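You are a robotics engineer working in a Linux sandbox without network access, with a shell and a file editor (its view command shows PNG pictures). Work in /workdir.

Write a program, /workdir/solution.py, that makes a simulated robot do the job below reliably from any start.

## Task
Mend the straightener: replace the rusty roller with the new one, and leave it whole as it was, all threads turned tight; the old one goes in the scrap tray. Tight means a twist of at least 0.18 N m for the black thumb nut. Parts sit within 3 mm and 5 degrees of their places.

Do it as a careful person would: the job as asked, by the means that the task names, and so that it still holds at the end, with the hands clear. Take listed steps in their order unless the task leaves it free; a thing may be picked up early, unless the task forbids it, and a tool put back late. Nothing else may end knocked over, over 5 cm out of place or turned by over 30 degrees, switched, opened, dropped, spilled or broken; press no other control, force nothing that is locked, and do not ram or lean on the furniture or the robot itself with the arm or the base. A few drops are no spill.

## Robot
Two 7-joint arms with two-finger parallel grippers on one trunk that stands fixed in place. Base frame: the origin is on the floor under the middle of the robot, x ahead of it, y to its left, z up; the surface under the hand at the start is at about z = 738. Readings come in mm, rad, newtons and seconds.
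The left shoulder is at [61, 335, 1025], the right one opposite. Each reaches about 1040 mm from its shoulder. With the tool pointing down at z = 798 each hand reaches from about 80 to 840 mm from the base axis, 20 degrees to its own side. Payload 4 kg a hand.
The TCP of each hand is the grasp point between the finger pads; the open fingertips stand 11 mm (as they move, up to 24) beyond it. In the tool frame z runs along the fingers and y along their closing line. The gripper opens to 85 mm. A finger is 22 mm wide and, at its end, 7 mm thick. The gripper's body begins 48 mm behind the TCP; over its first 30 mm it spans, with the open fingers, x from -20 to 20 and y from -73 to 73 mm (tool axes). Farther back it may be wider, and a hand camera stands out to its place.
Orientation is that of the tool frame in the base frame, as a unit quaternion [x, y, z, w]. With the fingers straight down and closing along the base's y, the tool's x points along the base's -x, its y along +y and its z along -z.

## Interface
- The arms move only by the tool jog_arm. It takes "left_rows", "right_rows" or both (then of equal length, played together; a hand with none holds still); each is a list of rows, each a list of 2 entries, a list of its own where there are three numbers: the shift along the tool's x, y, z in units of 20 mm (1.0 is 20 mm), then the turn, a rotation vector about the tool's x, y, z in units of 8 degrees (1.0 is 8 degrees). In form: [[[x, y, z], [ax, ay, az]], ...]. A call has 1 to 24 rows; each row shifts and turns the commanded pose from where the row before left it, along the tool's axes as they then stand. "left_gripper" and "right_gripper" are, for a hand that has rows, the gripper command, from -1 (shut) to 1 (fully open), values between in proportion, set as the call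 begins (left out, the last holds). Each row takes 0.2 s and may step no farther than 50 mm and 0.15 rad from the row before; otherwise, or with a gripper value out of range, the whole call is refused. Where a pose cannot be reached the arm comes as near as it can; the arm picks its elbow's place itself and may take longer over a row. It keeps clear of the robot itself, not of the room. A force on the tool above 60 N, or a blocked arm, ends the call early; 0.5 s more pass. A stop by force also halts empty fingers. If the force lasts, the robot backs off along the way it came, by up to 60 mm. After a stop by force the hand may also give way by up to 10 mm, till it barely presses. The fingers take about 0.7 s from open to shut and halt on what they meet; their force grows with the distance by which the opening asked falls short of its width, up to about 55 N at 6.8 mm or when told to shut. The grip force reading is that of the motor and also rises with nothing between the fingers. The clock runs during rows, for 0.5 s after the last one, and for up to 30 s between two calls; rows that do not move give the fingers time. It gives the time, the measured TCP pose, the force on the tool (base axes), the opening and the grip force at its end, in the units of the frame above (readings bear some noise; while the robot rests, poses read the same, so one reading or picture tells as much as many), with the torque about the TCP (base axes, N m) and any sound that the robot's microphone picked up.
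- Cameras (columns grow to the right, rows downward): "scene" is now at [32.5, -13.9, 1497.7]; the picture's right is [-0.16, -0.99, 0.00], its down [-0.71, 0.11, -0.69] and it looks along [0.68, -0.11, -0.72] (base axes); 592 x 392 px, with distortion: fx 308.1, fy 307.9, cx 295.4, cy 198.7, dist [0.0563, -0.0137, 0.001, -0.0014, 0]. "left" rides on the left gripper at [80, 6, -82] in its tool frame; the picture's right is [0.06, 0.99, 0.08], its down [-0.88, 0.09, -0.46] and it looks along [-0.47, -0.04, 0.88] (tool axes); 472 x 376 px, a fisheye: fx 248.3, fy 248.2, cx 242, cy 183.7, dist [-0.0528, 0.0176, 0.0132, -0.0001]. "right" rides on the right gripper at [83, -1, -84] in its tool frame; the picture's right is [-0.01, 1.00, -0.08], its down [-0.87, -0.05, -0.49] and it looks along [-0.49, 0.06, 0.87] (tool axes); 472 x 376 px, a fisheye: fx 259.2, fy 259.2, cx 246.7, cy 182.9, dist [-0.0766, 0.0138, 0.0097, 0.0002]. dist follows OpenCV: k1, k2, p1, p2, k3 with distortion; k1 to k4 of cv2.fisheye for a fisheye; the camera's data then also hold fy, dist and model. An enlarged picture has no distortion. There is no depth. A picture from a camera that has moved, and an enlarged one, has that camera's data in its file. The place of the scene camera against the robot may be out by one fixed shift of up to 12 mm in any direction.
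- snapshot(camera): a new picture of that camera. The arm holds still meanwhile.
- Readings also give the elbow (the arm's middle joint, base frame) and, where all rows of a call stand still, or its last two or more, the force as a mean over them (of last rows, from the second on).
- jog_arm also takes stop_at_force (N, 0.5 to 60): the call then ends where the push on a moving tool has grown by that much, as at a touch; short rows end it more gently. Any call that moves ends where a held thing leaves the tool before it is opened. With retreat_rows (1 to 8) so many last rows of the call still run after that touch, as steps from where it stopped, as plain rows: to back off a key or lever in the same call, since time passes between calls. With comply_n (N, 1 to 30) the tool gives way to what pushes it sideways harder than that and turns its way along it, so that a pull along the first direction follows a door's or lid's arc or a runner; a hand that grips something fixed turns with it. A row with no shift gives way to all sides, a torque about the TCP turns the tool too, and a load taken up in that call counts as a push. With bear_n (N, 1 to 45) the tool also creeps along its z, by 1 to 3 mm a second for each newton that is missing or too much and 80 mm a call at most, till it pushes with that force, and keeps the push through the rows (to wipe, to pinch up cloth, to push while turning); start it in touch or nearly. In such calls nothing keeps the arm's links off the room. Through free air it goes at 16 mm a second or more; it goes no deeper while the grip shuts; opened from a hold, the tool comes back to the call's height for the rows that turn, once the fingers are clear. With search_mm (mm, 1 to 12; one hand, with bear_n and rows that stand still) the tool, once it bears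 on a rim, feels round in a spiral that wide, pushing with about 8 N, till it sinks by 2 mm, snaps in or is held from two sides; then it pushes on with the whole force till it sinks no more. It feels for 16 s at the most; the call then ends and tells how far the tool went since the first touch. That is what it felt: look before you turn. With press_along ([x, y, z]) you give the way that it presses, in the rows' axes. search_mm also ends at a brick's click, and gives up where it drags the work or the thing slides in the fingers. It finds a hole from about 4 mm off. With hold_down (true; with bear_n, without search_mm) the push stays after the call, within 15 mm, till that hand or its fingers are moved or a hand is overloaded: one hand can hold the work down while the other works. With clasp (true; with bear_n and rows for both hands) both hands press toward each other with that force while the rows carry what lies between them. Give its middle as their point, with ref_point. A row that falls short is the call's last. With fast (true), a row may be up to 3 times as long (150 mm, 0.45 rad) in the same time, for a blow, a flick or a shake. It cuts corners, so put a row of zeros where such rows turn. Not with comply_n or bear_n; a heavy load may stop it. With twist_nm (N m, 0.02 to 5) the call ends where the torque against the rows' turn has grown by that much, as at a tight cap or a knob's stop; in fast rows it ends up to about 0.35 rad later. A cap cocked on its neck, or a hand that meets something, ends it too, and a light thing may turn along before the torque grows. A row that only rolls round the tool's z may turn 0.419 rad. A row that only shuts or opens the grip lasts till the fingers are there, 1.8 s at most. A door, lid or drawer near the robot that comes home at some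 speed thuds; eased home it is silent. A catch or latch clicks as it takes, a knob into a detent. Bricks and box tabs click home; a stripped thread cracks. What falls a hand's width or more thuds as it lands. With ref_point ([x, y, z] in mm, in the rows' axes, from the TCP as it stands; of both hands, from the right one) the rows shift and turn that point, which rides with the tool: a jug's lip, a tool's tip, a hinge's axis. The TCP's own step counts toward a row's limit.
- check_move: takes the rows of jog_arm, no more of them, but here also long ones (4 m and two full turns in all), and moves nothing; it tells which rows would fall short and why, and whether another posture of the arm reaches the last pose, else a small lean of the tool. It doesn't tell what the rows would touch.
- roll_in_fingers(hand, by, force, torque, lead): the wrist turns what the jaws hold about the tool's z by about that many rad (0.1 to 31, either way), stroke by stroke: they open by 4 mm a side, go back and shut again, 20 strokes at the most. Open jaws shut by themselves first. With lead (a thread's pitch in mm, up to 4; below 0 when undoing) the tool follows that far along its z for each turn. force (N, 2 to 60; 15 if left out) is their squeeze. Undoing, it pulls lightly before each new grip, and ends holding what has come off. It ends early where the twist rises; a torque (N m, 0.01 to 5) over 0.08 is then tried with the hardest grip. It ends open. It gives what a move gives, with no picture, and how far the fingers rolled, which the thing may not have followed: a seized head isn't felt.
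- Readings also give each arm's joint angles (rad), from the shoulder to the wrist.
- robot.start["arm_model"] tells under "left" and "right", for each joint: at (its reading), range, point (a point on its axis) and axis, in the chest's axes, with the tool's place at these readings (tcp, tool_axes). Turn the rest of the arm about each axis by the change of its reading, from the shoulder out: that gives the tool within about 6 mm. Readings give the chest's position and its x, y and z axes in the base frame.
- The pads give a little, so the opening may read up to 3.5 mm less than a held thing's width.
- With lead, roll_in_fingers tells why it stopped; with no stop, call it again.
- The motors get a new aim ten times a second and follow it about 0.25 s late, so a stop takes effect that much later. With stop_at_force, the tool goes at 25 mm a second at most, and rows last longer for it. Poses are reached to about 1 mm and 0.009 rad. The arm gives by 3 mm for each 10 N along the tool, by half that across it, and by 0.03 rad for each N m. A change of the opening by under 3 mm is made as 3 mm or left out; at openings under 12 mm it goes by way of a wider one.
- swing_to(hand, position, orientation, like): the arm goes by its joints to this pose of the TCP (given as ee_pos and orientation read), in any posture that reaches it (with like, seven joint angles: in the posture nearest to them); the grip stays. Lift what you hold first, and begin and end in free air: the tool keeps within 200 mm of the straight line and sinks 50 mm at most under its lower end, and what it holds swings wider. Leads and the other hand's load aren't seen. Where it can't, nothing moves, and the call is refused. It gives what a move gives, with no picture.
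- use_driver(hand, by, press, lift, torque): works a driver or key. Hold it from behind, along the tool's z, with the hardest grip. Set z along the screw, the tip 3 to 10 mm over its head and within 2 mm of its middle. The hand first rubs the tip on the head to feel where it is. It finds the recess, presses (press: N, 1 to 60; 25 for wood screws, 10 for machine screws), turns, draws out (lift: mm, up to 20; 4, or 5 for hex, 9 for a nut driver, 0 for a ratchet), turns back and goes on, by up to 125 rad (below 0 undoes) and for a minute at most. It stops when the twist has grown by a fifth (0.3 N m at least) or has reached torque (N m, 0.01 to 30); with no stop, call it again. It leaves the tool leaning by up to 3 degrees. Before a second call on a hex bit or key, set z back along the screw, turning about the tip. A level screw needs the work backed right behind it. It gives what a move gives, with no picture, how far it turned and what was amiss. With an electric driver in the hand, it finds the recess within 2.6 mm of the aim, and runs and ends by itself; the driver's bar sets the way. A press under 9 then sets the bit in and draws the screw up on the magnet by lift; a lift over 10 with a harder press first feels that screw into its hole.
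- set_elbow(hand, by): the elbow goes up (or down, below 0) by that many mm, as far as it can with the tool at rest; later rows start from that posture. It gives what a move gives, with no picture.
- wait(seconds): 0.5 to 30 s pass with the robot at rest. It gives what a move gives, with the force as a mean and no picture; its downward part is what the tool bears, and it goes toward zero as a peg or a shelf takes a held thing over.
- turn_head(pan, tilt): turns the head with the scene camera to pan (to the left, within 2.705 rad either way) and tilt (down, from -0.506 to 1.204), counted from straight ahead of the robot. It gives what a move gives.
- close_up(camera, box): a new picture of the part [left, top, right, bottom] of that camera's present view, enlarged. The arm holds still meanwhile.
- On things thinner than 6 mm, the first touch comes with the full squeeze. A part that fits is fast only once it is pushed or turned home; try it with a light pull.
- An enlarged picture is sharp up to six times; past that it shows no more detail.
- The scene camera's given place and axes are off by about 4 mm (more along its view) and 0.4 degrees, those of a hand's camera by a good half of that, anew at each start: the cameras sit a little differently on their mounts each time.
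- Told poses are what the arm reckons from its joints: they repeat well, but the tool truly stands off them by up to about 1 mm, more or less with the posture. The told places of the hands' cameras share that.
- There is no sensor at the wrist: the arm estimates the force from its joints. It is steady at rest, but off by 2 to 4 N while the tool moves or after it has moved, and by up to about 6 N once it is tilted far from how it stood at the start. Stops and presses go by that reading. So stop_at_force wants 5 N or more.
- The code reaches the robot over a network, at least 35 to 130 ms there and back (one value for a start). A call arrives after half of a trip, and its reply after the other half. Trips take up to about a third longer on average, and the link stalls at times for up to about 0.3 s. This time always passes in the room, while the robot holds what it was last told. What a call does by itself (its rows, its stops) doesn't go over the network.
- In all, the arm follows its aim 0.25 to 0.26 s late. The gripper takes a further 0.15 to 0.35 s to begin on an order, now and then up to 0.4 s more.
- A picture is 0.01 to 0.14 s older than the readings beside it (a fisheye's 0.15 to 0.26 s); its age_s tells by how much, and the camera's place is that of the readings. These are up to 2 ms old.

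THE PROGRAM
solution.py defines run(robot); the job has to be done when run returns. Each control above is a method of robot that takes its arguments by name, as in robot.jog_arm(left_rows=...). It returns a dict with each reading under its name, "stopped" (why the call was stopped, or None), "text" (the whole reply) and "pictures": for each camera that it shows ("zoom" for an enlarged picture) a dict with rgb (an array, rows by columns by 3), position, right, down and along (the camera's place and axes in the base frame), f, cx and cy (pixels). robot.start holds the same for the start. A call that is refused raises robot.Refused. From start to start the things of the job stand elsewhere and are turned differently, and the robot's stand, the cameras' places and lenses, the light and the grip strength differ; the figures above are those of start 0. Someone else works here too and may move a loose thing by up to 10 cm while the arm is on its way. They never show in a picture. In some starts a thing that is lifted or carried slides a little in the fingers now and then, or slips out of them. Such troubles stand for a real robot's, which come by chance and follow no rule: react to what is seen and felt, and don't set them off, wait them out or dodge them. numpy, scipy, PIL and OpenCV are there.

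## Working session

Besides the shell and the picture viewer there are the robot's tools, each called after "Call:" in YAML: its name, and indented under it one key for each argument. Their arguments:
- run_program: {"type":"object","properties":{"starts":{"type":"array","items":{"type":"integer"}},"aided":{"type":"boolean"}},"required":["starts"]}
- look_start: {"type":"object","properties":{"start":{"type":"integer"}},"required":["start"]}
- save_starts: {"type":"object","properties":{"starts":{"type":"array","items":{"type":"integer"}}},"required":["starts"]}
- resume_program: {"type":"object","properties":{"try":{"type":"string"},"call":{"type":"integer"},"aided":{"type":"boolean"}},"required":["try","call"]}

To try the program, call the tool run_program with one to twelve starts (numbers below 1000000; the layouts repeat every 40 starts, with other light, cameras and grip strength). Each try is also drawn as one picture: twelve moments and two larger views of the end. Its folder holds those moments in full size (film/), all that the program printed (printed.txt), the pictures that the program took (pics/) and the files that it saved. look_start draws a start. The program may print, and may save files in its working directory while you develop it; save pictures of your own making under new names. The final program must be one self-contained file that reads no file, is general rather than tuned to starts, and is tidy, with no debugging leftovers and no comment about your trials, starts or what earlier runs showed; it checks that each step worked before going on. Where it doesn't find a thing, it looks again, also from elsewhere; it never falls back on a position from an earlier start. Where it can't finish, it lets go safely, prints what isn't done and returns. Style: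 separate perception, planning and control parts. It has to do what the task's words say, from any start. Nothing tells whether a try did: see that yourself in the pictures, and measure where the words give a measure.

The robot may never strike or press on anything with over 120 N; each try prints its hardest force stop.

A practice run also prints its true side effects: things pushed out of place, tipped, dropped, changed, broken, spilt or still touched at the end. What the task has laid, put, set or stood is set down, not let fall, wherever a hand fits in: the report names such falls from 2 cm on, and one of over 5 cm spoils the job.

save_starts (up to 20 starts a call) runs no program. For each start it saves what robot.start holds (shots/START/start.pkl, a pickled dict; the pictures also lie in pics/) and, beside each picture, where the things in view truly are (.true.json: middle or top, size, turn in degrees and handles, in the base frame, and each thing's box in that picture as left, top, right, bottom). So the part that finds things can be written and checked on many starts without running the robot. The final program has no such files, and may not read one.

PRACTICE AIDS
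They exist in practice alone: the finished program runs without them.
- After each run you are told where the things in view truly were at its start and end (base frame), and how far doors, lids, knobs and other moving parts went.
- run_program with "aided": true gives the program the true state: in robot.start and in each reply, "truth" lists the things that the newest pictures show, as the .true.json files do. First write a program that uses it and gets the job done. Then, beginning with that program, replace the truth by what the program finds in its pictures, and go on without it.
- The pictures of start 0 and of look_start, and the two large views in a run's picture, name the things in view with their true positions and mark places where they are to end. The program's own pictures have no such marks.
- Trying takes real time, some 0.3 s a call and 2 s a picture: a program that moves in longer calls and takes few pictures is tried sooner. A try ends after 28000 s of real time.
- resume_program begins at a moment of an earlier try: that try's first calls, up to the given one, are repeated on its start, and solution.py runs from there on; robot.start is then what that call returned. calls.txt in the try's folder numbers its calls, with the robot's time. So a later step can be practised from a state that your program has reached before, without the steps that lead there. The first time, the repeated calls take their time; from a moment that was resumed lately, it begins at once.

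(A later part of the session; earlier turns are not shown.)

```bash
cd /workdir; cat src/d_robot.py
```

```text
# =============================================================================
# Control: arms and cameras
# =============================================================================

STILL = [[0.0, 0.0, 0.0], [0.0, 0.0, 0.0]]
TOUCH = 6.0
PARKED_JOINTS = [-0.14, -0.22, 0.0, 1.99, 0.0, 1.37, 0.14]


class Arm:
    """Moves one arm to poses in the base frame, keeping track of the pose that it is commanded to."""

    def __init__(self, robot, side):
        self.robot, self.side, self.reply = robot, side, robot.start
        self.remainder = np.zeros(3)
        self.aim_as_measured()

    def reading(self, name):
        return np.array(self.reply[f"{self.side}_{name}"])

    @property
    def axes(self):
        return Rotation.from_quat(self.reading("orientation")).as_matrix()

    @property
    def pinch(self):
        return self.reading("ee_pos") + PINCH * self.axes[:, 2]

    @property
    def heading(self):
        roughly = azimuth(self.side, self.pinch) - SIDES[self.side] * np.degrees(self.reading("joint angles")[6])
        return nearest_turn(bearing(self.axes[:, 1]) + 90, roughly)

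    @property
    def is_shut(self):
        return self.reading("grip_width") < 3

    def aim_as_measured(self):
        self.aim, self.aim_axes = self.pinch, self.axes
        self.stance = Stance(self.heading, np.degrees(np.arctan2(self.axes[2, 0], -self.axes[2, 2])))

    def follow_drift(self, only_height):
        """Draw the tracked pose toward the measured one, since rows only tell steps."""
        if only_height:
            self.aim = at_height(self.aim, (self.aim[2] + self.pinch[2]) / 2)
            return
        self.aim = self.aim + 0.3 * (self.pinch - self.aim)
        error = Rotation.from_matrix(self.aim_axes.T @ self.axes).as_rotvec()
        self.aim_axes = self.aim_axes @ Rotation.from_rotvec(0.15 * error).as_matrix()

    def rows_through(self, poses):
        """The rows that lead through these (pinch, axes) poses. Rows count in tenths of a mm; the rest carries over."""
        rows = []
        for (p, a), (q, b) in zip(poses, poses[1:]):
            step = (q - PINCH * b[:, 2]) - (p - PINCH * a[:, 2]) + self.remainder
            shift = np.round(step @ a, 1)
            self.remainder = step - a @ shift
            rows.append([(shift / 20).tolist(), (Rotation.from_matrix(a.T @ b).as_rotvec(degrees=True) / 8).tolist()])
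        return rows

    def jog(self, rows, opening=None, **stops):
        orders = {f"{self.side}_rows": rows}
        if opening is not None:
            orders[f"{self.side}_gripper"] = opening / 42.5 - 1
        self.reply = self.robot.jog_arm(**orders, **stops)
        return self.reply["stopped"]

    def rest(self):
        self.reply = self.robot.wait(seconds=0.5)

    def move(self, pinch, stance=None, pace=40.0, roll_pace=22.0, opening=None, **stops):
        """Go straight to a pose, by at most pace mm a row. Returns whether an asked stop ended the move."""
        start, first, last = self.aim, self.stance, stance or self.stance
        way, turn = pinch - start, np.array([last.heading - first.heading, last.lean - first.lean])
        only_rolls = turn[0] != 0 and last.lean == 0 and np.allclose([*self.aim_axes[:2, 2], *way[:2]], 0, atol=1e-6)
        count = int(np.ceil(max(1, np.linalg.norm(way) / pace,
                                np.linalg.norm(turn) / (roll_pace if only_rolls else min(roll_pace, 7.5)))))
        rows = self.rows_through([(start, self.aim_axes)] + [
            (start + t * way, Stance(first.heading + t * turn[0], first.lean + t * turn[1]).axes)
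            for t in np.arange(1, count + 1) / count])
        stopped = None
        for piece in np.array_split(np.arange(count), -(-count // 24)):
            stopped = stopped or self.jog([rows[i] for i in piece], opening, **stops)
        self.aim, self.aim_axes, self.stance = np.array(pinch, float), last.axes, last
        if stopped and "as much as was asked" in stopped:
            self.aim = start + way * ((self.pinch - start) @ way) / (way @ way)
        elif stopped and "torque grew" in stopped:
            self.aim_as_measured()
        elif stopped or np.linalg.norm(self.pinch - pinch) > 8 or abs(self.axes - last.axes).max() > 0.1:
            self.aim_as_measured()
            raise Trouble(stopped or f"the {self.side} hand did not get to its goal")
        elif not stops:
            self.follow_drift(only_height=only_rolls)
        return bool(stopped)

    def raise_elbow(self):
        """Bring a parked arm into the posture that the plans count on."""
        if abs(self.reading("joint angles") - PARKED_JOINTS).max() > 0.35:
            self.reply = self.robot.swing_to(hand=self.side, position=self.reading("ee_pos").tolist(),
                                             orientation=self.reading("orientation").tolist(), like=PARKED_JOINTS)
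            self.aim_as_measured()

    def feel_to(self, z, force=TOUCH, pace=1.5):
        """Go straight up or down till something is met. Returns whether it was."""
        return self.move(at_height(self.aim, z), pace=pace, stop_at_force=force)

    def comes_up(self):
        """Try with a light pull whether what the fingers hold is loose. If it isn't, ease off again."""
        level, start = self.aim[2], self.pinch[2]
        self.feel_to(level + 6.5, force=TOUCH + 1, pace=2)
        if self.pinch[2] > start + 4:
            return True
        self.feel_to(level, force=30, pace=5)
        return False

    def set_jaws(self, opening):
        if self.jog([STILL], opening):
            self.aim_as_measured()

    def holds(self, width):
        return abs(self.reading("grip_width") + 1 - width) < 3.5

    def holds_anything(self):
        self.set_jaws(0)
        return not self.is_shut

    def loosen_jaws(self):
        self.set_jaws(min(self.reading("grip_width") + 1 + 2 * JAW_GAP, 85))


class HandCamera:
    def __init__(self, arm):
        self.arm = arm
        self.frame = View(arm.robot.start["pictures"][arm.side])
        self.mount = (self.frame.position - arm.pinch) @ arm.axes, arm.axes.T @ self.frame.axes
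        self.error = np.zeros(6)

    def look(self, point, radius):
        arm = self.arm
        arm.rest()
        frame = self.frame.placed(arm.pinch + arm.axes @ self.mount[0], arm.axes @ self.mount[1])
        reply = arm.robot.close_up(camera=arm.side, box=frame.box_round(outline(point, radius)))
        return View(reply["pictures"]["zoom"], arm.axes).corrected(self.error)


# =============================================================================
# Control: what a hand can do
# =============================================================================

NEAR_LOOK, WIDE_LOOK, FAR_LOOK = 200.0, 310.0, 430.0
NUDGES = np.vstack([np.zeros(3), 1.6 * spokes(6), 3.0 * spokes(8)])
TIGHT, TORQUE_NOISE = 0.26, 0.09


@dataclass
class Hold:
    """A part in the fingers: its foot from the pinch and its axis, in tool axes, and its yaw from the heading."""
    part: Part
    offset: np.ndarray
    axis: np.ndarray
    twist: float

    @property
    def lean(self):
        """The lean at which the part is most nearly upright."""
        return float(np.clip(np.degrees(np.arctan2(self.axis[0], -self.axis[2])), LEAN_BACK, LEAN_FORTH).round())


class Hand:
    def __init__(self, robot, side):
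        self.side = side
        self.arm = Arm(robot, side)
        self.camera = HandCamera(self.arm)
        self.travel_z = ROUGH_TABLE + 145
        self.hold = self.other = None

    def rise(self):
        if self.arm.aim[2] < self.travel_z - 3:
            self.arm.move(at_height(self.arm.aim, self.travel_z))

    def go_to(self, pinch, stance, opening=None):
        self.other.park()
        self.travel(pinch, stance, opening)

    def travel(self, pinch, stance, opening=None):
        """Go to a pose, or to above it."""
        arm, goal = self.arm, at_height(pinch, max(pinch[2], self.travel_z))
        self.rise()
        if arm.stance != arm.stance.on_the_way:
            arm.move(arm.aim, arm.stance.on_the_way)
        if stance != stance.on_the_way:
            arm.move(goal, stance.on_the_way)
        arm.move(goal, stance, opening=opening)

    def park(self):
        if np.linalg.norm(self.arm.aim - parking_place(self.side)) > 10:
            self.travel(parking_place(self.side), Stance(0))
            with suppress(self.arm.robot.Refused):
                self.arm.raise_elbow()

    def overlook(self, point, radius, distance, turn=0.0, shifts=(0,)):
        """Views of a place on the bench, from above. There are none where the arm can't get there."""
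        views = []
        for pinch, stance in plan_look(self.side, point, distance, self.travel_z, turn, shifts):
            self.go_to(pinch, stance)
            views.append(self.camera.look(point, radius))
        return views

    def inspect(self, shape, place, spread):
        """Where a near look shows an upright part within so many mm of a place, or None."""
        views = self.overlook(place.foot + shape.height * UP, 25 + spread + shape.length / 3, NEAR_LOOK)
        seen = [each for view in views for each in find_part(view, shape, place.foot, spread + 2)]
        return next((each for each in seen if flat_distance(each.foot, place.foot) < spread), None)

    def touch(self, point, stance):
        """Bring the shut fingers down on the surface that lies within 25 mm of this point. Returns its height."""
        self.go_to(point, stance, opening=0)
        self.arm.move(point + (stance.tip_depth + 25) * UP)
        if not self.arm.feel_to(point[2] + stance.tip_depth - 25, pace=2):
            raise Trouble("no surface was felt")
        return self.arm.pinch[2] - stance.tip_depth

    def drag(self, point, stance, way):
        """Bear on a part's top and draw it along the table."""
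        self.touch(point, stance)
        self.arm.feel_to(self.arm.aim[2] - 7, force=25)
        self.arm.move(self.arm.aim + way, pace=2, stop_at_force=25)
        self.rise()

    def reach_round(self, shape, place, stance):
        """Bring the open fingers down on both sides of a part."""
        arm, pinch = self.arm, stance.pinch_for(shape, place)
        if (arm.move(pinch + 30 * UP, stance, pace=5, stop_at_force=2 * TOUCH)
                or arm.move(pinch, pace=4, stop_at_force=TOUCH + 2)):
            if arm.pinch[2] > pinch[2] + 2.5:
                raise Trouble("the fingers met something on the way down")
            arm.move(arm.aim + UP)

    def close_on(self, part, any_width=False):
        if not (self.arm.holds_anything() and (any_width or self.arm.holds(part.shape.width))):
            raise Trouble(f"the {part.name} is not in the fingers")

    def hold_at(self, part, place):
        """The hold on a part that is in the fingers at this place."""
        arm = self.arm
        twist = None if place.yaw is None else place.yaw - arm.heading
        return Hold(part, (place.foot - arm.pinch) @ arm.axes, place.axis @ arm.stance.axes, twist)

    def seen_hold(self):
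        """How the held part sits in the fingers now."""
        arm, shape = self.arm, self.hold.part.shape
        view = self.camera.look(self.held_foot() + shape.height * UP, max(shape.width / 2 + 8, 0.4 * shape.length))
        places = find_part(view, shape, self.held_foot(), 7)
        if not places or not arm.holds(shape.width):
            raise Trouble(f"the {self.hold.part.name} does not sit right in the fingers")
        return self.hold_at(self.hold.part, places[0])

    def check_hold(self):
        seen = self.seen_hold()
        if np.linalg.norm(seen.offset - self.hold.offset) > 1.3:
            raise Trouble(f"the {seen.part.name} slid in the fingers")
        self.hold = seen

    def held_foot(self):
        return self.arm.pinch + self.arm.axes @ self.hold.offset

    def take(self, part, place, stance, measure=True):
        """Grip a part and lift it clear, off its pins if it is on its seat."""
        pinch = stance.pinch_for(part.shape, place)
        self.go_to(pinch, stance, stance.opening_for(part.shape, place))
        try:
            self.reach_round(part.shape, place, stance)
            self.close_on(part, any_width=place.tilt > 0)
        except Trouble:
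            part.lose(place.foot)
            raise
        self.lift(part, replace(place, foot=place.foot + at_height(self.arm.pinch - pinch, 0)), measure)

    def lift(self, part, place, measure):
        arm = self.arm
        self.hold = self.hold_at(part, place)
        if measure:
            self.hold = self.seen_hold()
        if part.place is None:
            if measure:
                part.seat = replace(part.seat, foot=at_height(self.held_foot(), place.foot[2]))
            if arm.feel_to(arm.aim[2] + part.post_top + 4 - place.foot[2], force=25, pace=4):
                raise Trouble(f"the {part.name} does not come off")
        self.rise()

    def carry_over(self, place, stance):
        """Bring the held part over a place. Returns the pinch at which it would stand there."""
        if place.yaw is not None:
            stance = replace(stance, heading=nearest_turn(place.yaw - self.hold.twist, stance.heading, 180))
        pinch = place.foot - stance.axes @ self.hold.offset
        self.go_to(pinch, stance)
        if self.arm.is_shut:
            raise Trouble(f"the {self.hold.part.name} slipped from the fingers")
        return pinch

    def let_go(self, place):
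        if place and place.yaw is not None:
            place = replace(place, yaw=self.arm.heading + self.hold.twist)
        self.hold.part.place, self.hold = place, None
        self.arm.loosen_jaws()
        self.rise()

    def set_down(self, place, stance):
        """Lower the held part onto a level surface and leave it there. Returns False if something is in the way."""
        arm, pinch = self.arm, self.carry_over(place, stance)
        sag = self.hold.part.shape.sag(stance.axes @ self.hold.axis)
        rest = at_height(pinch, max(pinch[2] + sag, place.foot[2] + stance.tip_depth))
        if arm.move(rest + 8 * UP, pace=5, stop_at_force=2 * TOUCH):
            return False
        if not arm.feel_to(rest[2] - 10):
            raise Trouble("no surface was felt")
        self.let_go(place)
        return True

    def swing_round(self, pinch, stance):
        """Go straight up to the height of a pose, and there turn to it by way of an upright hand."""
        arm = self.arm
        arm.move(at_height(arm.aim, pinch[2]), pace=10)
        for each in (Stance(arm.stance.heading), Stance(stance.heading), stance):
            arm.move(pinch, each, roll_pace=10)

    def turn_over(self, plate, lying, first, second):
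        """Turn a plate over where it lies: stand it on one end, grip it from its other face, and lay it down."""
        arm, shape, place = self.arm, plate.shape, plate.place
        grip = (lying.pinch_for(shape, place) - place.middle(shape)) @ lying.axes
        release, regrip = (place.foot + shape.length / 2 * UP + stance.axes @ grip for stance in (first, second))
        high = place.foot[2] + shape.length + HEADROOM
        self.take(plate, place, lying, measure=False)
        self.swing_round(at_height(release, high), first)
        if arm.feel_to(release[2] + 6, force=2 * TOUCH, pace=5) or not arm.feel_to(release[2] - 10):
            raise Trouble(f"the {plate.name} does not stand on its end")
        arm.move(at_height(arm.aim, arm.pinch[2]))
        arm.loosen_jaws()
        plate.overturned, self.hold.twist = False, self.hold.twist + 180
        self.swing_round(at_height(regrip, high), second)
        arm.feel_to(regrip[2], force=2 * TOUCH, pace=5)
        self.close_on(plate)
        self.swing_round(at_height(regrip, high), lying.on_the_way)
        if not self.set_down(place, lying):
            raise Trouble(f"the {plate.name} does not lie down")

    def find_post(self, stance, is_on):
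        """Lower the held part onto its pins, a little to each side in turn. Returns the pinch that would seat it.

        is_on tells whether the part went on; it is given how far the part sank past the pins' tops.
        """
        arm, part = self.arm, self.hold.part
        self.carry_over(part.seat, stance)
        self.check_hold()
        stance = arm.stance
        pinch = part.seat.foot - stance.axes @ self.hold.offset
        entry = pinch[2] + part.post_top - part.seat.foot[2]
        for nudge in NUDGES:
            arm.move(at_height(pinch + nudge, entry + 4))
            arm.move(at_height(pinch + nudge, entry - 6), pace=1.5, stop_at_force=TOUCH)
            if is_on(entry - arm.pinch[2]):
                return pinch + nudge
            arm.move(at_height(arm.aim, entry + 4), stance)
            self.check_hold()
        raise Trouble(f"the {part.name} does not go on")

    def slip_on(self, stance):
        """Put the held part on its seat."""
        arm, part = self.arm, self.hold.part
        seated = self.find_post(stance, lambda depth: depth > 4)[2]
        arm.feel_to(seated + 3, force=15, pace=3)
        arm.feel_to(seated - 4)
        if arm.pinch[2] > seated + 2.5:
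            raise Trouble(f"the {part.name} does not go home")
        self.let_go(None)

    def sight_nut(self, nut, ends):
        """The top of a nut on its stud, from a look at each end of the hand's turn."""
        top = nut.seat.foot + nut.shape.height * UP
        sightings = []
        for stance in ends:
            self.go_to(top, stance, opening=nut.shape.width + 2 * JAW_GAP)
            view = self.camera.look(top, 24)
            seen = find_rings(view, nut.shape, top, 8)
            if not seen:
                nut.lose(nut.seat.foot)
                raise Trouble(f"the {nut.name} is not seen on its stud")
            sightings.append((view, seen[0]))
        return crossing_of_sights(sightings)

    def turn_nut(self, heading, **options):
        """Turn the gripped nut till the hand has this heading, following the thread."""
        arm = self.arm
        lead = THREAD_PITCH * (heading - arm.stance.heading) / 360
        return arm.move(arm.aim + lead * UP, replace(arm.stance, heading=heading), **options)

    def turn_back(self, nut, pinch, stance):
        """Open the fingers round a nut and bring them to the start of the next stroke."""
        self.arm.set_jaws(nut.shape.width + 2 * JAW_GAP)
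        self.arm.move(pinch, stance)

    def unscrew(self, nut):
        """Turn a nut off its stud and lift it."""
        arm, ends = self.arm, plan_spin(self.side, at_height(nut.seat.foot, self.travel_z))
        nut.seat = Place(at_height(self.sight_nut(nut, ends), nut.seat.foot[2]))
        self.reach_round(nut.shape, nut.seat, ends[1])
        drop, stroke = arm.aim - nut.seat.foot, ends[0].heading - ends[1].heading
        for turned in np.arange(stroke, 10 * 360, stroke):
            self.close_on(nut)
            self.turn_nut(ends[0].heading, twist_nm=1.5)
            level = arm.aim
            if turned > 3 * 360 and arm.comes_up():
                return self.lift(nut, Place(arm.pinch - drop), measure=False)
            self.turn_back(nut, level, ends[1])
        raise Trouble(f"the {nut.name} does not come off")

    def has_caught(self, heading):
        """Press the held nut down and turn it to this heading. Returns whether it then withstands a light pull."""
        arm = self.arm
        arm.feel_to(arm.aim[2] - 1, force=20)
        self.turn_nut(heading, roll_pace=14, twist_nm=0.3)
        arm.move(at_height(arm.aim, arm.pinch[2]))
        return not arm.comes_up()

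    def start_nut(self, ends):
        """Start the held nut on its thread, and get ready for the next stroke."""
        nut = self.hold.part
        self.find_post(ends[0], lambda depth: depth > -3 and self.has_caught(ends[1].heading))
        nut.place = self.hold = None
        self.turn_back(nut, self.arm.aim, ends[0])

    def tighten(self, last_heading, idle_torque):
        """Turn on in small steps while the nut resists. Returns its mean twist, and whether that is surely enough."""
        twists = []
        while len(twists) < 6 or np.mean(twists[-6:]) > 0.1 and self.arm.stance.heading > last_heading:
            self.turn_nut(self.arm.stance.heading - 2.5, twist_nm=1.0)
            twists.append(self.arm.reading("torque")[2] - idle_torque)
            recent = twists[-6:]
            if len(recent) > 1 and np.mean(recent) - 3 * TORQUE_NOISE / len(recent) ** 0.5 > TIGHT:
                return np.mean(recent), True
        return np.mean(twists[-6:]), False

    def screw_down(self, nut, ends):
        """Turn the nut between the fingers down till it is tight. Returns the twist that it took."""
        arm, axis = self.arm, self.arm.aim
        lowest = ends[0].pinch_for(nut.shape, nut.seat)[2] - 1
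        turned, resists, idle_torques = 0.0, False, [0.0]
        while turned < 10 * 360:
            self.close_on(nut)
            before = arm.stance.heading
            if resists:
                twist, tight = self.tighten(ends[1].heading, np.mean(idle_torques))
                if tight:
                    arm.set_jaws(nut.shape.width + 2 * JAW_GAP)
                    return twist
                resists = twist > 0.1
            else:
                resists = self.turn_nut(ends[1].heading, roll_pace=14 if turned < 3 * 360 else 7, twist_nm=0.3)
            turned += before - arm.stance.heading
            self.turn_back(nut, at_height(axis, max(axis[2] - THREAD_PITCH * turned / 360, lowest)), ends[0])
            idle_torques.append(arm.reading("torque")[2])
        raise Trouble(f"the {nut.name} does not get tight")
```

```bash
cd /workdir; cat src/e_job.py; cat dev/shim.py dev/flipplate.py
```

```text
# =============================================================================
# Control: the job
# =============================================================================

ATTEMPT_TURNS = (0, 0, 45, -45, 0, 80, -80, 0)
SURE = 0.33


class Job:
    def __init__(self, robot):
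        self.robot = robot
        self.hands = left, right = [Hand(robot, side) for side in SIDES]
        left.other, right.other = right, left
        self.scene = self.hand = self.bench = None
        self.turn = 0

    def steps(self):
        return [
            ("find and measure the straightener", self.survey),
            ("find the scrap tray", self.find_tray),
            ("find the new roller", lambda: self.search(self.bench.new)),
            ("take the first thumb nut off", lambda: self.take_off(self.bench.nuts[0])),
            ("take the second thumb nut off", lambda: self.take_off(self.bench.nuts[1])),
            ("take the top plate off", lambda: self.take_off(self.bench.plate)),
            ("find the rusty roller", self.find_rust),
            ("take its spacer off", lambda: self.take_off(self.bench.spacer)),
            ("put the rusty roller in the scrap tray", self.scrap),
            ("put the new roller on", lambda: self.put_on(self.bench.new)),
            ("put the spacer on", lambda: self.put_on(self.bench.spacer)),
            ("put the top plate on", lambda: self.put_on(self.bench.plate)),
            ("screw the first thumb nut tight", lambda: self.screw_on(self.bench.nuts[0])),
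            ("screw the second thumb nut tight", lambda: self.screw_on(self.bench.nuts[1])),
        ]

    def attempt(self, name, step):
        """Do a step, and after trouble again, with the hand turned other ways too. Returns whether it was done."""
        for count, self.turn in enumerate(ATTEMPT_TURNS):
            try:
                if count:
                    self.clear_hands()
                step()
                return True
            except (Trouble, self.robot.Refused) as trouble:
                print(f"While trying to {name}: {trouble}")
        return False

    def clear_hands(self):
        for hand in self.hands:
            if hand.hold:
                self.give_up_hold(hand)
            elif hand.arm.reading("grip_force") > 10:
                hand.arm.loosen_jaws()
        for hand in sorted(self.hands, key=lambda hand: hand.arm.aim[2]):
            hand.park()

    def give_up_hold(self, hand):
        """Lay aside what is still in the fingers; if it is caught or finds no place, lower it where it is."""
        arm, part = hand.arm, hand.hold.part
        if arm.holds_anything() and arm.comes_up() and not arm.feel_to(hand.travel_z + 10, force=20, pace=5):
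            with suppress(Trouble, self.robot.Refused):
                self.lay_aside(hand)
        if hand.hold:
            if arm.holds_anything():
                arm.feel_to(self.bench.table_z, pace=3)
            part.lose(at_height(arm.pinch, self.bench.table_z))
            hand.let_go(part.place)

    def hand_near(self, point, favour=100):
        """The working hand, unless the other's shoulder is nearer by more than this."""
        return min(self.hands,
                   key=lambda hand: flat_distance(point, shoulder(hand.side)) - favour * (hand is self.hand))

    # ---- finding things ----

    def survey(self):
        """Find the straightener, feel its height, and true up the working hand's camera on the plate's holes."""
        self.clear_hands()
        rough = self.find_straightener()
        hand = self.hand = self.hand_near(rough.foot - (0, 40, 0), favour=0)
        hand.camera.error = np.zeros(6)
        view = next(iter(hand.overlook(rough.foot, 110, NEAR_LOOK)), None)
        sightings = [(view, self.plate_holes(view, rough.foot, 45))]
        top = match_pattern(SEATS, sightings[0][1])[0]
        first, last = plan_spin(hand.side, top + 70 * UP)
        middle = replace(first, heading=(first.heading + last.heading) / 2)
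        top = view.along_sight(top, hand.touch(top, middle))
        hand.travel_z = top[2] + 45
        hand.rise()
        for stance in (first, middle, last):
            hand.arm.move(top + 45 * UP, stance, opening=85)
            view = hand.camera.look(top, 75)
            sightings.append((view, self.plate_holes(view, top, 15)))
        hand.camera.error, holes = fit_camera_error(sightings, top[2])
        self.bench = Bench(holes, self.scene)
        for each in self.hands:
            each.travel_z = self.bench.travel_z

    def find_straightener(self):
        for pan in (None, 0.0, -0.6, 0.6):
            if pan is not None:
                self.robot.turn_head(pan=pan, tilt=0.85)
            self.scene = View(self.robot.snapshot(camera="scene")["pictures"]["scene"])
            rough = find_plate_roughly(self.scene, np.array([600, 0, ROUGH_TABLE + PLATE_TOP]), 400)
            if rough:
                return rough
        raise Trouble("the straightener is not seen")

    @staticmethod
    def plate_holes(view, around, spread):
        holes = view and find_plate_holes(view, around, spread)
        if holes is None:
            raise Trouble("the top plate's holes are not seen")
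        return holes

    def search_views(self, last, hand=None):
        """Wide looks from above, as (view, point of the table): at the last known place, then all round."""
        bench = self.bench
        for point in ([at_height(last.foot, bench.table_z)] if last else []) + bench.search_points():
            for view in (hand or self.hand_near(point)).overlook(point, SEARCH_SPREAD, FAR_LOOK):
                yield view, point

    def find_tray(self, hand=None):
        """Find the tray: the first time by the scene camera if it shows it, after that from this hand."""
        bench, last = self.bench, self.bench.tray
        views = hand.overlook(last.foot, 120, WIDE_LOOK) if last else [self.scene]
        first_looks = [(view, last.foot if last else bench.centre) for view in views]
        for view, point in itertools.chain(first_looks, self.search_views(last, hand)):
            tray = find_tray(view, at_height(point, bench.table_z + TRAY_RIM), 450)
            if tray:
                bench.tray, bench.tray_doubt = tray, 20.0 if view is self.scene else 0.0
                return
        raise Trouble("the scrap tray is not seen")

    def may_be(self, part, view, middle):
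        """Whether what shows here can be this part rather than one like it."""
        if not part.shape.bore:
            return True
        inner = part.shape.bore / 2 + 0.5
        return (colour_share(view, part.has_colour, middle, inner, inner + 2) > 0.3
                and not self.bench.is_known_ring(view, middle, part))

    def examine(self, part, guess):
        """Look at a point from two sides. Returns (sureness, place) if the part seems to lie there."""
        bench, shape = self.bench, part.shape
        pair = self.hand_near(guess).overlook(guess, 50 + shape.length / 3, FAR_LOOK, self.turn, (-85, 85))
        find = pair and fit_part(pair, shape, guess, bench.table_z)
        if find and bench.can_lie_at(part, find[1]) and any(self.may_be(part, v, find[1].middle(shape)) for v in pair):
            return find
        return None

    def search(self, part):
        """Find a loose part wherever and however it lies, and note its place."""
        finds = []
        for view, point in self.search_views(part.place):
            guesses = spot_part(view, part.shape, point, SEARCH_SPREAD)
            for guess in itertools.islice((each for each in guesses if self.may_be(part, view, each)), 4):
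                finds = best_first(filter(None, finds + [self.examine(part, self.bench.grounded(view, guess, part))]))
                if finds and finds[0][0] > SURE:
                    break
            if finds:
                return part.find_at(finds[0][1])
        raise Trouble(f"the {part.name} is not seen")

    def confirm(self, part, hand):
        """Whether a near look shows a part upright on the table at its place, which it then makes more exact."""
        seen = self.bench.is_on_table(part.place) and hand.inspect(part.shape, part.place, 15)
        part.place = seen or part.place
        return bool(seen)

    def locate(self, part, hand):
        """Bring the place of a part that was off its seat up to date."""
        if part.lost and self.hand.inspect(part.shape, part.seat, 3):
            part.place, part.lost = None, False
        elif part.lost or not self.confirm(part, hand):
            self.search(part)
            self.confirm(part, hand)

    def find_rust(self):
        bench, k = self.bench, self.bench.scale
        for turn in (0, 45, -45):
            for view in self.hand.overlook(bench.above(bench.centre, SPACER_FOOT), 85, NEAR_LOOK, turn):
                shares = [colour_share(view, is_brown, bench.above(pin, SPACER_FOOT), 11 * k, 14 * k)
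                          for pin in bench.pins]
                if max(shares) > sorted(shares)[-2] + 0.3:
                    bench.note_rust(bench.pins[np.argmax(shares)])
                    return
        raise Trouble("no roller looks rusty")

    # ---- moving things ----

    def stances(self, hand, part, places, grips):
        sites = [self.bench.site(part, place, self.turn) for place in places]
        return plan_carry(hand.side, sites, grips, self.bench.travel_z)

    def level_stances(self, hand, part, places, leans=LEANS):
        return self.stances(hand, part, places, level_grips(part.shape, places, leans))

    def stance_at(self, hand, part, place, leans=LEANS):
        stances = self.level_stances(hand, part, [place], leans)
        if stances is None:
            raise Trouble(f"the fingers find no room for the {part.name}")
        return stances[0]

    def put_at(self, hand, spot, stance):
        if not hand.set_down(spot, stance):
            self.bench.clutter.append(Block(spot.foot + 20 * UP))
            raise Trouble("something is in the way on the table")

    def lay_aside(self, hand):
        part = hand.hold.part
        for spot in self.bench.free_places(part, part.seat.foot, SIDES if part is self.bench.rusty else [hand.side]):
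            if stances := self.level_stances(hand, part, [spot], [hand.hold.lean]):
                return self.put_at(hand, spot, stances[0])
        raise Trouble("there is no free place on the table")

    def stand_aside(self, part, suits):
        """Move a part that lies badly to a free place that suits, turning it upright as far as that can be done."""
        bench, hand = self.bench, self.hand_near(part.place.foot)
        near = min(bench.studs, key=lambda stud: flat_distance(stud, shoulder(hand.side)))
        for share, spot in itertools.product((1, 0.7, 0), filter(suits, bench.free_places(part, near, SIDES))):
            grips = righting_grips(part.place, spot, share) if share else clearing_grips(part.shape, part.place, spot)
            if stances := self.stances(hand, part, [part.place, spot], grips):
                hand.take(part, part.place, stances[0], measure=False)
                return self.put_at(hand, spot, stances[1])
        drag = plan_drag(hand.side, bench.site(part, part.place), bench.travel_z)
        if not drag or part.place.foot[2] > bench.height(ROLLER_FOOT) - 5:
            raise Trouble(f"the fingers can't get at the {part.name}")
        return hand.drag(*drag)

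    def make_ready(self, part, hand, goals=(), leans=LEANS):
        """See that a loose part stands where a hand can take it to the goals. Returns the stances for that.

        Returns None for a part that is on its seat, or proves to be.
        """
        def stances_from(place):
            if not self.bench.is_on_table(place):
                return None
            if part.overturned:
                return plan_turn_over(hand.side, self.bench.site(part, place))
            return self.level_stances(hand, part, [place, *goals], leans)

        for _ in range(5):
            if part.place:
                self.locate(part, hand)
            if not part.place:
                return None
            stances = stances_from(part.place)
            if not stances:
                self.stand_aside(part, stances_from)
            elif part.overturned:
                hand.turn_over(part, *stances)
            else:
                return stances
            part.lost = True
        raise Trouble(f"the {part.name} does not come to lie where it can be taken")

    def take_off(self, part):
        hand = self.hand
        if self.make_ready(part, hand):
            return
        if part in self.bench.nuts:
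            hand.unscrew(part)
        else:
            hand.take(part, part.seat, self.stance_at(hand, part, part.seat))
        self.lay_aside(hand)

    def scrap(self):
        bench, part, hand = self.bench, self.bench.rusty, self.hand
        if part.lost:
            self.locate(part, hand)
        if part.place and bench.is_in_tray(part.place):
            return
        stances = not part.place and self.level_stances(hand, part, [part.seat, bench.tray_floor()], LEANS[:5])
        if not stances:
            self.take_off(part)
            hand = self.hand_near(bench.tray.foot, favour=0)
            stances = self.make_ready(part, hand, [bench.tray_floor()])
        hand.take(part, part.place or part.seat, stances[0], measure=False)
        self.find_tray(hand)
        if not hand.set_down(bench.tray_floor(), self.stance_at(hand, part, bench.tray_floor(), [hand.hold.lean])):
            raise Trouble("something is in the way at the scrap tray")
        self.find_tray(hand)
        if not bench.is_in_tray(part.place):
            part.lose(part.place.foot)
            raise Trouble("the scrap tray has moved")

    def put_on(self, part):
        hand = self.hand
        stances = self.make_ready(part, hand, [part.seat])
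        if stances:
            hand.take(part, part.place, stances[0])
            hand.slip_on(stances[1])
        if not hand.inspect(part.shape, part.seat, 2.5):
            part.lose(part.seat.foot)
            raise Trouble(f"the {part.name} is not seen on its seat")

    def screw_on(self, nut):
        hand = self.hand
        ends = plan_spin(hand.side, at_height(nut.seat.foot, hand.travel_z))
        stances = self.make_ready(nut, hand, leans=[ends[0].lean])
        if stances:
            hand.take(nut, nut.place, stances[0])
            hand.start_nut(ends)
        else:
            top = hand.sight_nut(nut, ends[::-1])
            hand.reach_round(nut.shape, Place(top - nut.shape.height * UP), ends[0])
        twist = hand.screw_down(nut, ends)
        gap = hand.sight_nut(nut, ends)[2] - nut.shape.height - nut.seat.foot[2]
        if gap > 2.5:
            raise Trouble(f"the {nut.name} is tight {gap:.1f} mm above the plate")
        print(f"The {nut.name} is down and tight with {twist:.2f} N m.")


def run(robot):
    job = Job(robot)
    steps = job.steps()
    while steps and job.attempt(*steps[0]):
        steps.pop(0)
    job.attempt("clear the hands", job.clear_hands)
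    print("Not done: " + "; ".join(name for name, _ in steps) if steps else "The straightener is mended.")


# ---- development logging ----
import functools, time, pickle
np.set_printoptions(suppress=True, linewidth=220, precision=2)
_depth = [0]
_file = open('log.txt', 'w'); _print = print
def _log(*a): _print(*a, file=_file, flush=True)
def print(*a): _print(*a); _log(*a)
def _fmt(v):
    if isinstance(v, Part): return v.name
    if isinstance(v, Hand): return v.side
    if isinstance(v, View): return 'view'
    if isinstance(v, Shape): return 'plate' if v.length else 'nut' if v.neck_width else 'roller' if v.width/v.bore>3 else 'spacer'
    if isinstance(v, Stance): return f'S({v.heading:.0f},{v.lean:.0f})'
    if isinstance(v, Place): return f'P({v.foot.round(2)},{v.yaw and round(v.yaw,2)}' + (f',tilt {v.tilt:.0f} to {bearing(v.axis):.0f})' if v.tilt else ')')
    if isinstance(v, Hold): return f'Hold({v.offset.round(2)},{v.twist and round(v.twist,2)})'
    if isinstance(v, (list, tuple)): return '[' + ','.join(_fmt(x) for x in v) + ']'
    if isinstance(v, np.ndarray): return str(v.round(2).tolist())
    if isinstance(v, float): return f'{v:.2f}'
    if callable(v): return ''
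    if isinstance(v, Site): return 'site'
    return str(v)
def _wrap(f, name, enter=False):
    @functools.wraps(f)
    def g(*a, **k):
        shown = ' '.join(_fmt(x) for x in a if not isinstance(x, (Job, Bench)))[:150]
        if enter: _log(' ' * _depth[0] + '>', name, shown)
        _depth[0] += 1; t = time.process_time()
        try: r = f(*a, **k)
        finally: _depth[0] -= 1
        if not enter or r is not None: _log(' ' * _depth[0] + '=', name, '' if enter else shown, '->', _fmt(r)[:330], '(%.1fs)' % (time.process_time() - t))
        return r
    return g
for _n in ('find_rings', 'find_part', 'fit_camera_error', 'crossing_of_sights', 'find_tray', 'plan_spin', 'fit_ring', 'fit_plate', 'fit_part', 'plan_drag'):
    if _n in globals(): globals()[_n] = _wrap(globals()[_n], _n)
for _c in (Hand, Job):
    for _n, _f in list(vars(_c).items()):
        if type(_f).__name__ == 'function' and _n not in ('__init__', 'steps', 'rise', 'go_to', 'held_foot', 'search_views', 'turn_nut', 'close_on', 'travel', 'park', 'stances', 'stance_at', 'may_be', 'hand_near', 'overlook', 'put_at'):
            setattr(_c, _n, _wrap(_f, _n, True))
_judge = judge_ring
def judge_ring(*a):
    r = _judge(*a)
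    if a[-1] > 28: _log(' ' * _depth[0] + '= wholeness -> %.2f' % r[1])
    return r
_move = Arm.move
def _logged_move(s, pinch, stance=None, **k):
    try: return _move(s, pinch, stance, **k)
    finally:
        e = Rotation.from_matrix((stance or s.stance).axes.T @ s.axes).as_rotvec(degrees=True)
        _log(' ' * _depth[0] + f'#{s.robot.n} {s.reply["clock"]:.0f}s mv', np.round(pinch, 1), _fmt(s.stance), 'e', (s.pinch - pinch).round(1), e.round(1), 'F', s.reading('ft_force'), 'Tz', s.reading('torque')[2], 'w', s.reading('grip_width'), (s.reply['stopped'] or '')[15:75], s.reading('joint angles').round(1) if not k else '')
Arm.move = _logged_move
_jaws = Arm.set_jaws
def _logged_jaws(s, o):
    t = s.reading('torque')[2]; _jaws(s, o)
    _log(' ' * _depth[0] + f'#{s.robot.n} {s.reply["clock"]:.0f}s jaws {o:.0f} w', s.reading('grip_width'), s.reading('grip_force'), 'F', s.reading('ft_force'), 'Tz', t, s.reading('torque')[2], s.reply['stopped'] or '')
Arm.set_jaws = _logged_jaws
class _Robot:
    def __init__(s, r): s.r = r; s.start = r.start; s.Refused = r.Refused; s.n = 0; s.seen = set()
    def __getattr__(s, name):
        def call(**k):
            r = getattr(s.r, name)(**k); s.n += 1
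            extra = [l for l in r['text'].split('\n') if l and not l.startswith(('left_', 'right_', 'left joints', 'right joints', 'chest', 'head', 'clock'))]
            if name in ('close_up', 'snapshot'):
                new = []
                for t in r.get('truth') or []:
                    key = (t['name'], tuple(t.get('centre', ())), t.get('yaw'), t.get('tilt'))
                    if key not in s.seen and 'centre' in t: s.seen.add(key); new.append(key)
                _log(' ' * _depth[0] + f'#{s.n} pic', k.get('camera'), k.get('box'), 'TRUTH' if new else '', *new)
            elif extra and not extra[-1].startswith('stops so far') and 'was asked' not in ' '.join(extra): _log('   !!', extra)
            return r
        return call
_run = run
def run(robot):
    _run(_Robot(robot))


# ---- development: drop the plate over the straightener's edge to practise turning it back ----
_done = []
_lay_aside = Job.lay_aside
def _dropping_lay_aside(s, hand):
    if hand.hold.part is s.bench.plate and not _done:
        _done.append(1); off = np.random.default_rng().uniform(35, 55)
        front = about_z(nearest_turn(s.bench.yaw + 90, 180, 180))[:, 0]
        hand.arm.move(hand.arm.aim + off * s.bench.scale * front * 0.72); print(f'CHAOS drop plate at {0.72 * off:.0f}')
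        hand.arm.set_jaws(55); hand.arm.set_jaws(0)
        raise Trouble('dropped')
    return _lay_aside(s, hand)
Job.lay_aside = _dropping_lay_aside
_steps = Job.steps
Job.steps = lambda s: _steps(s)[:6] + [_steps(s)[11]]
```

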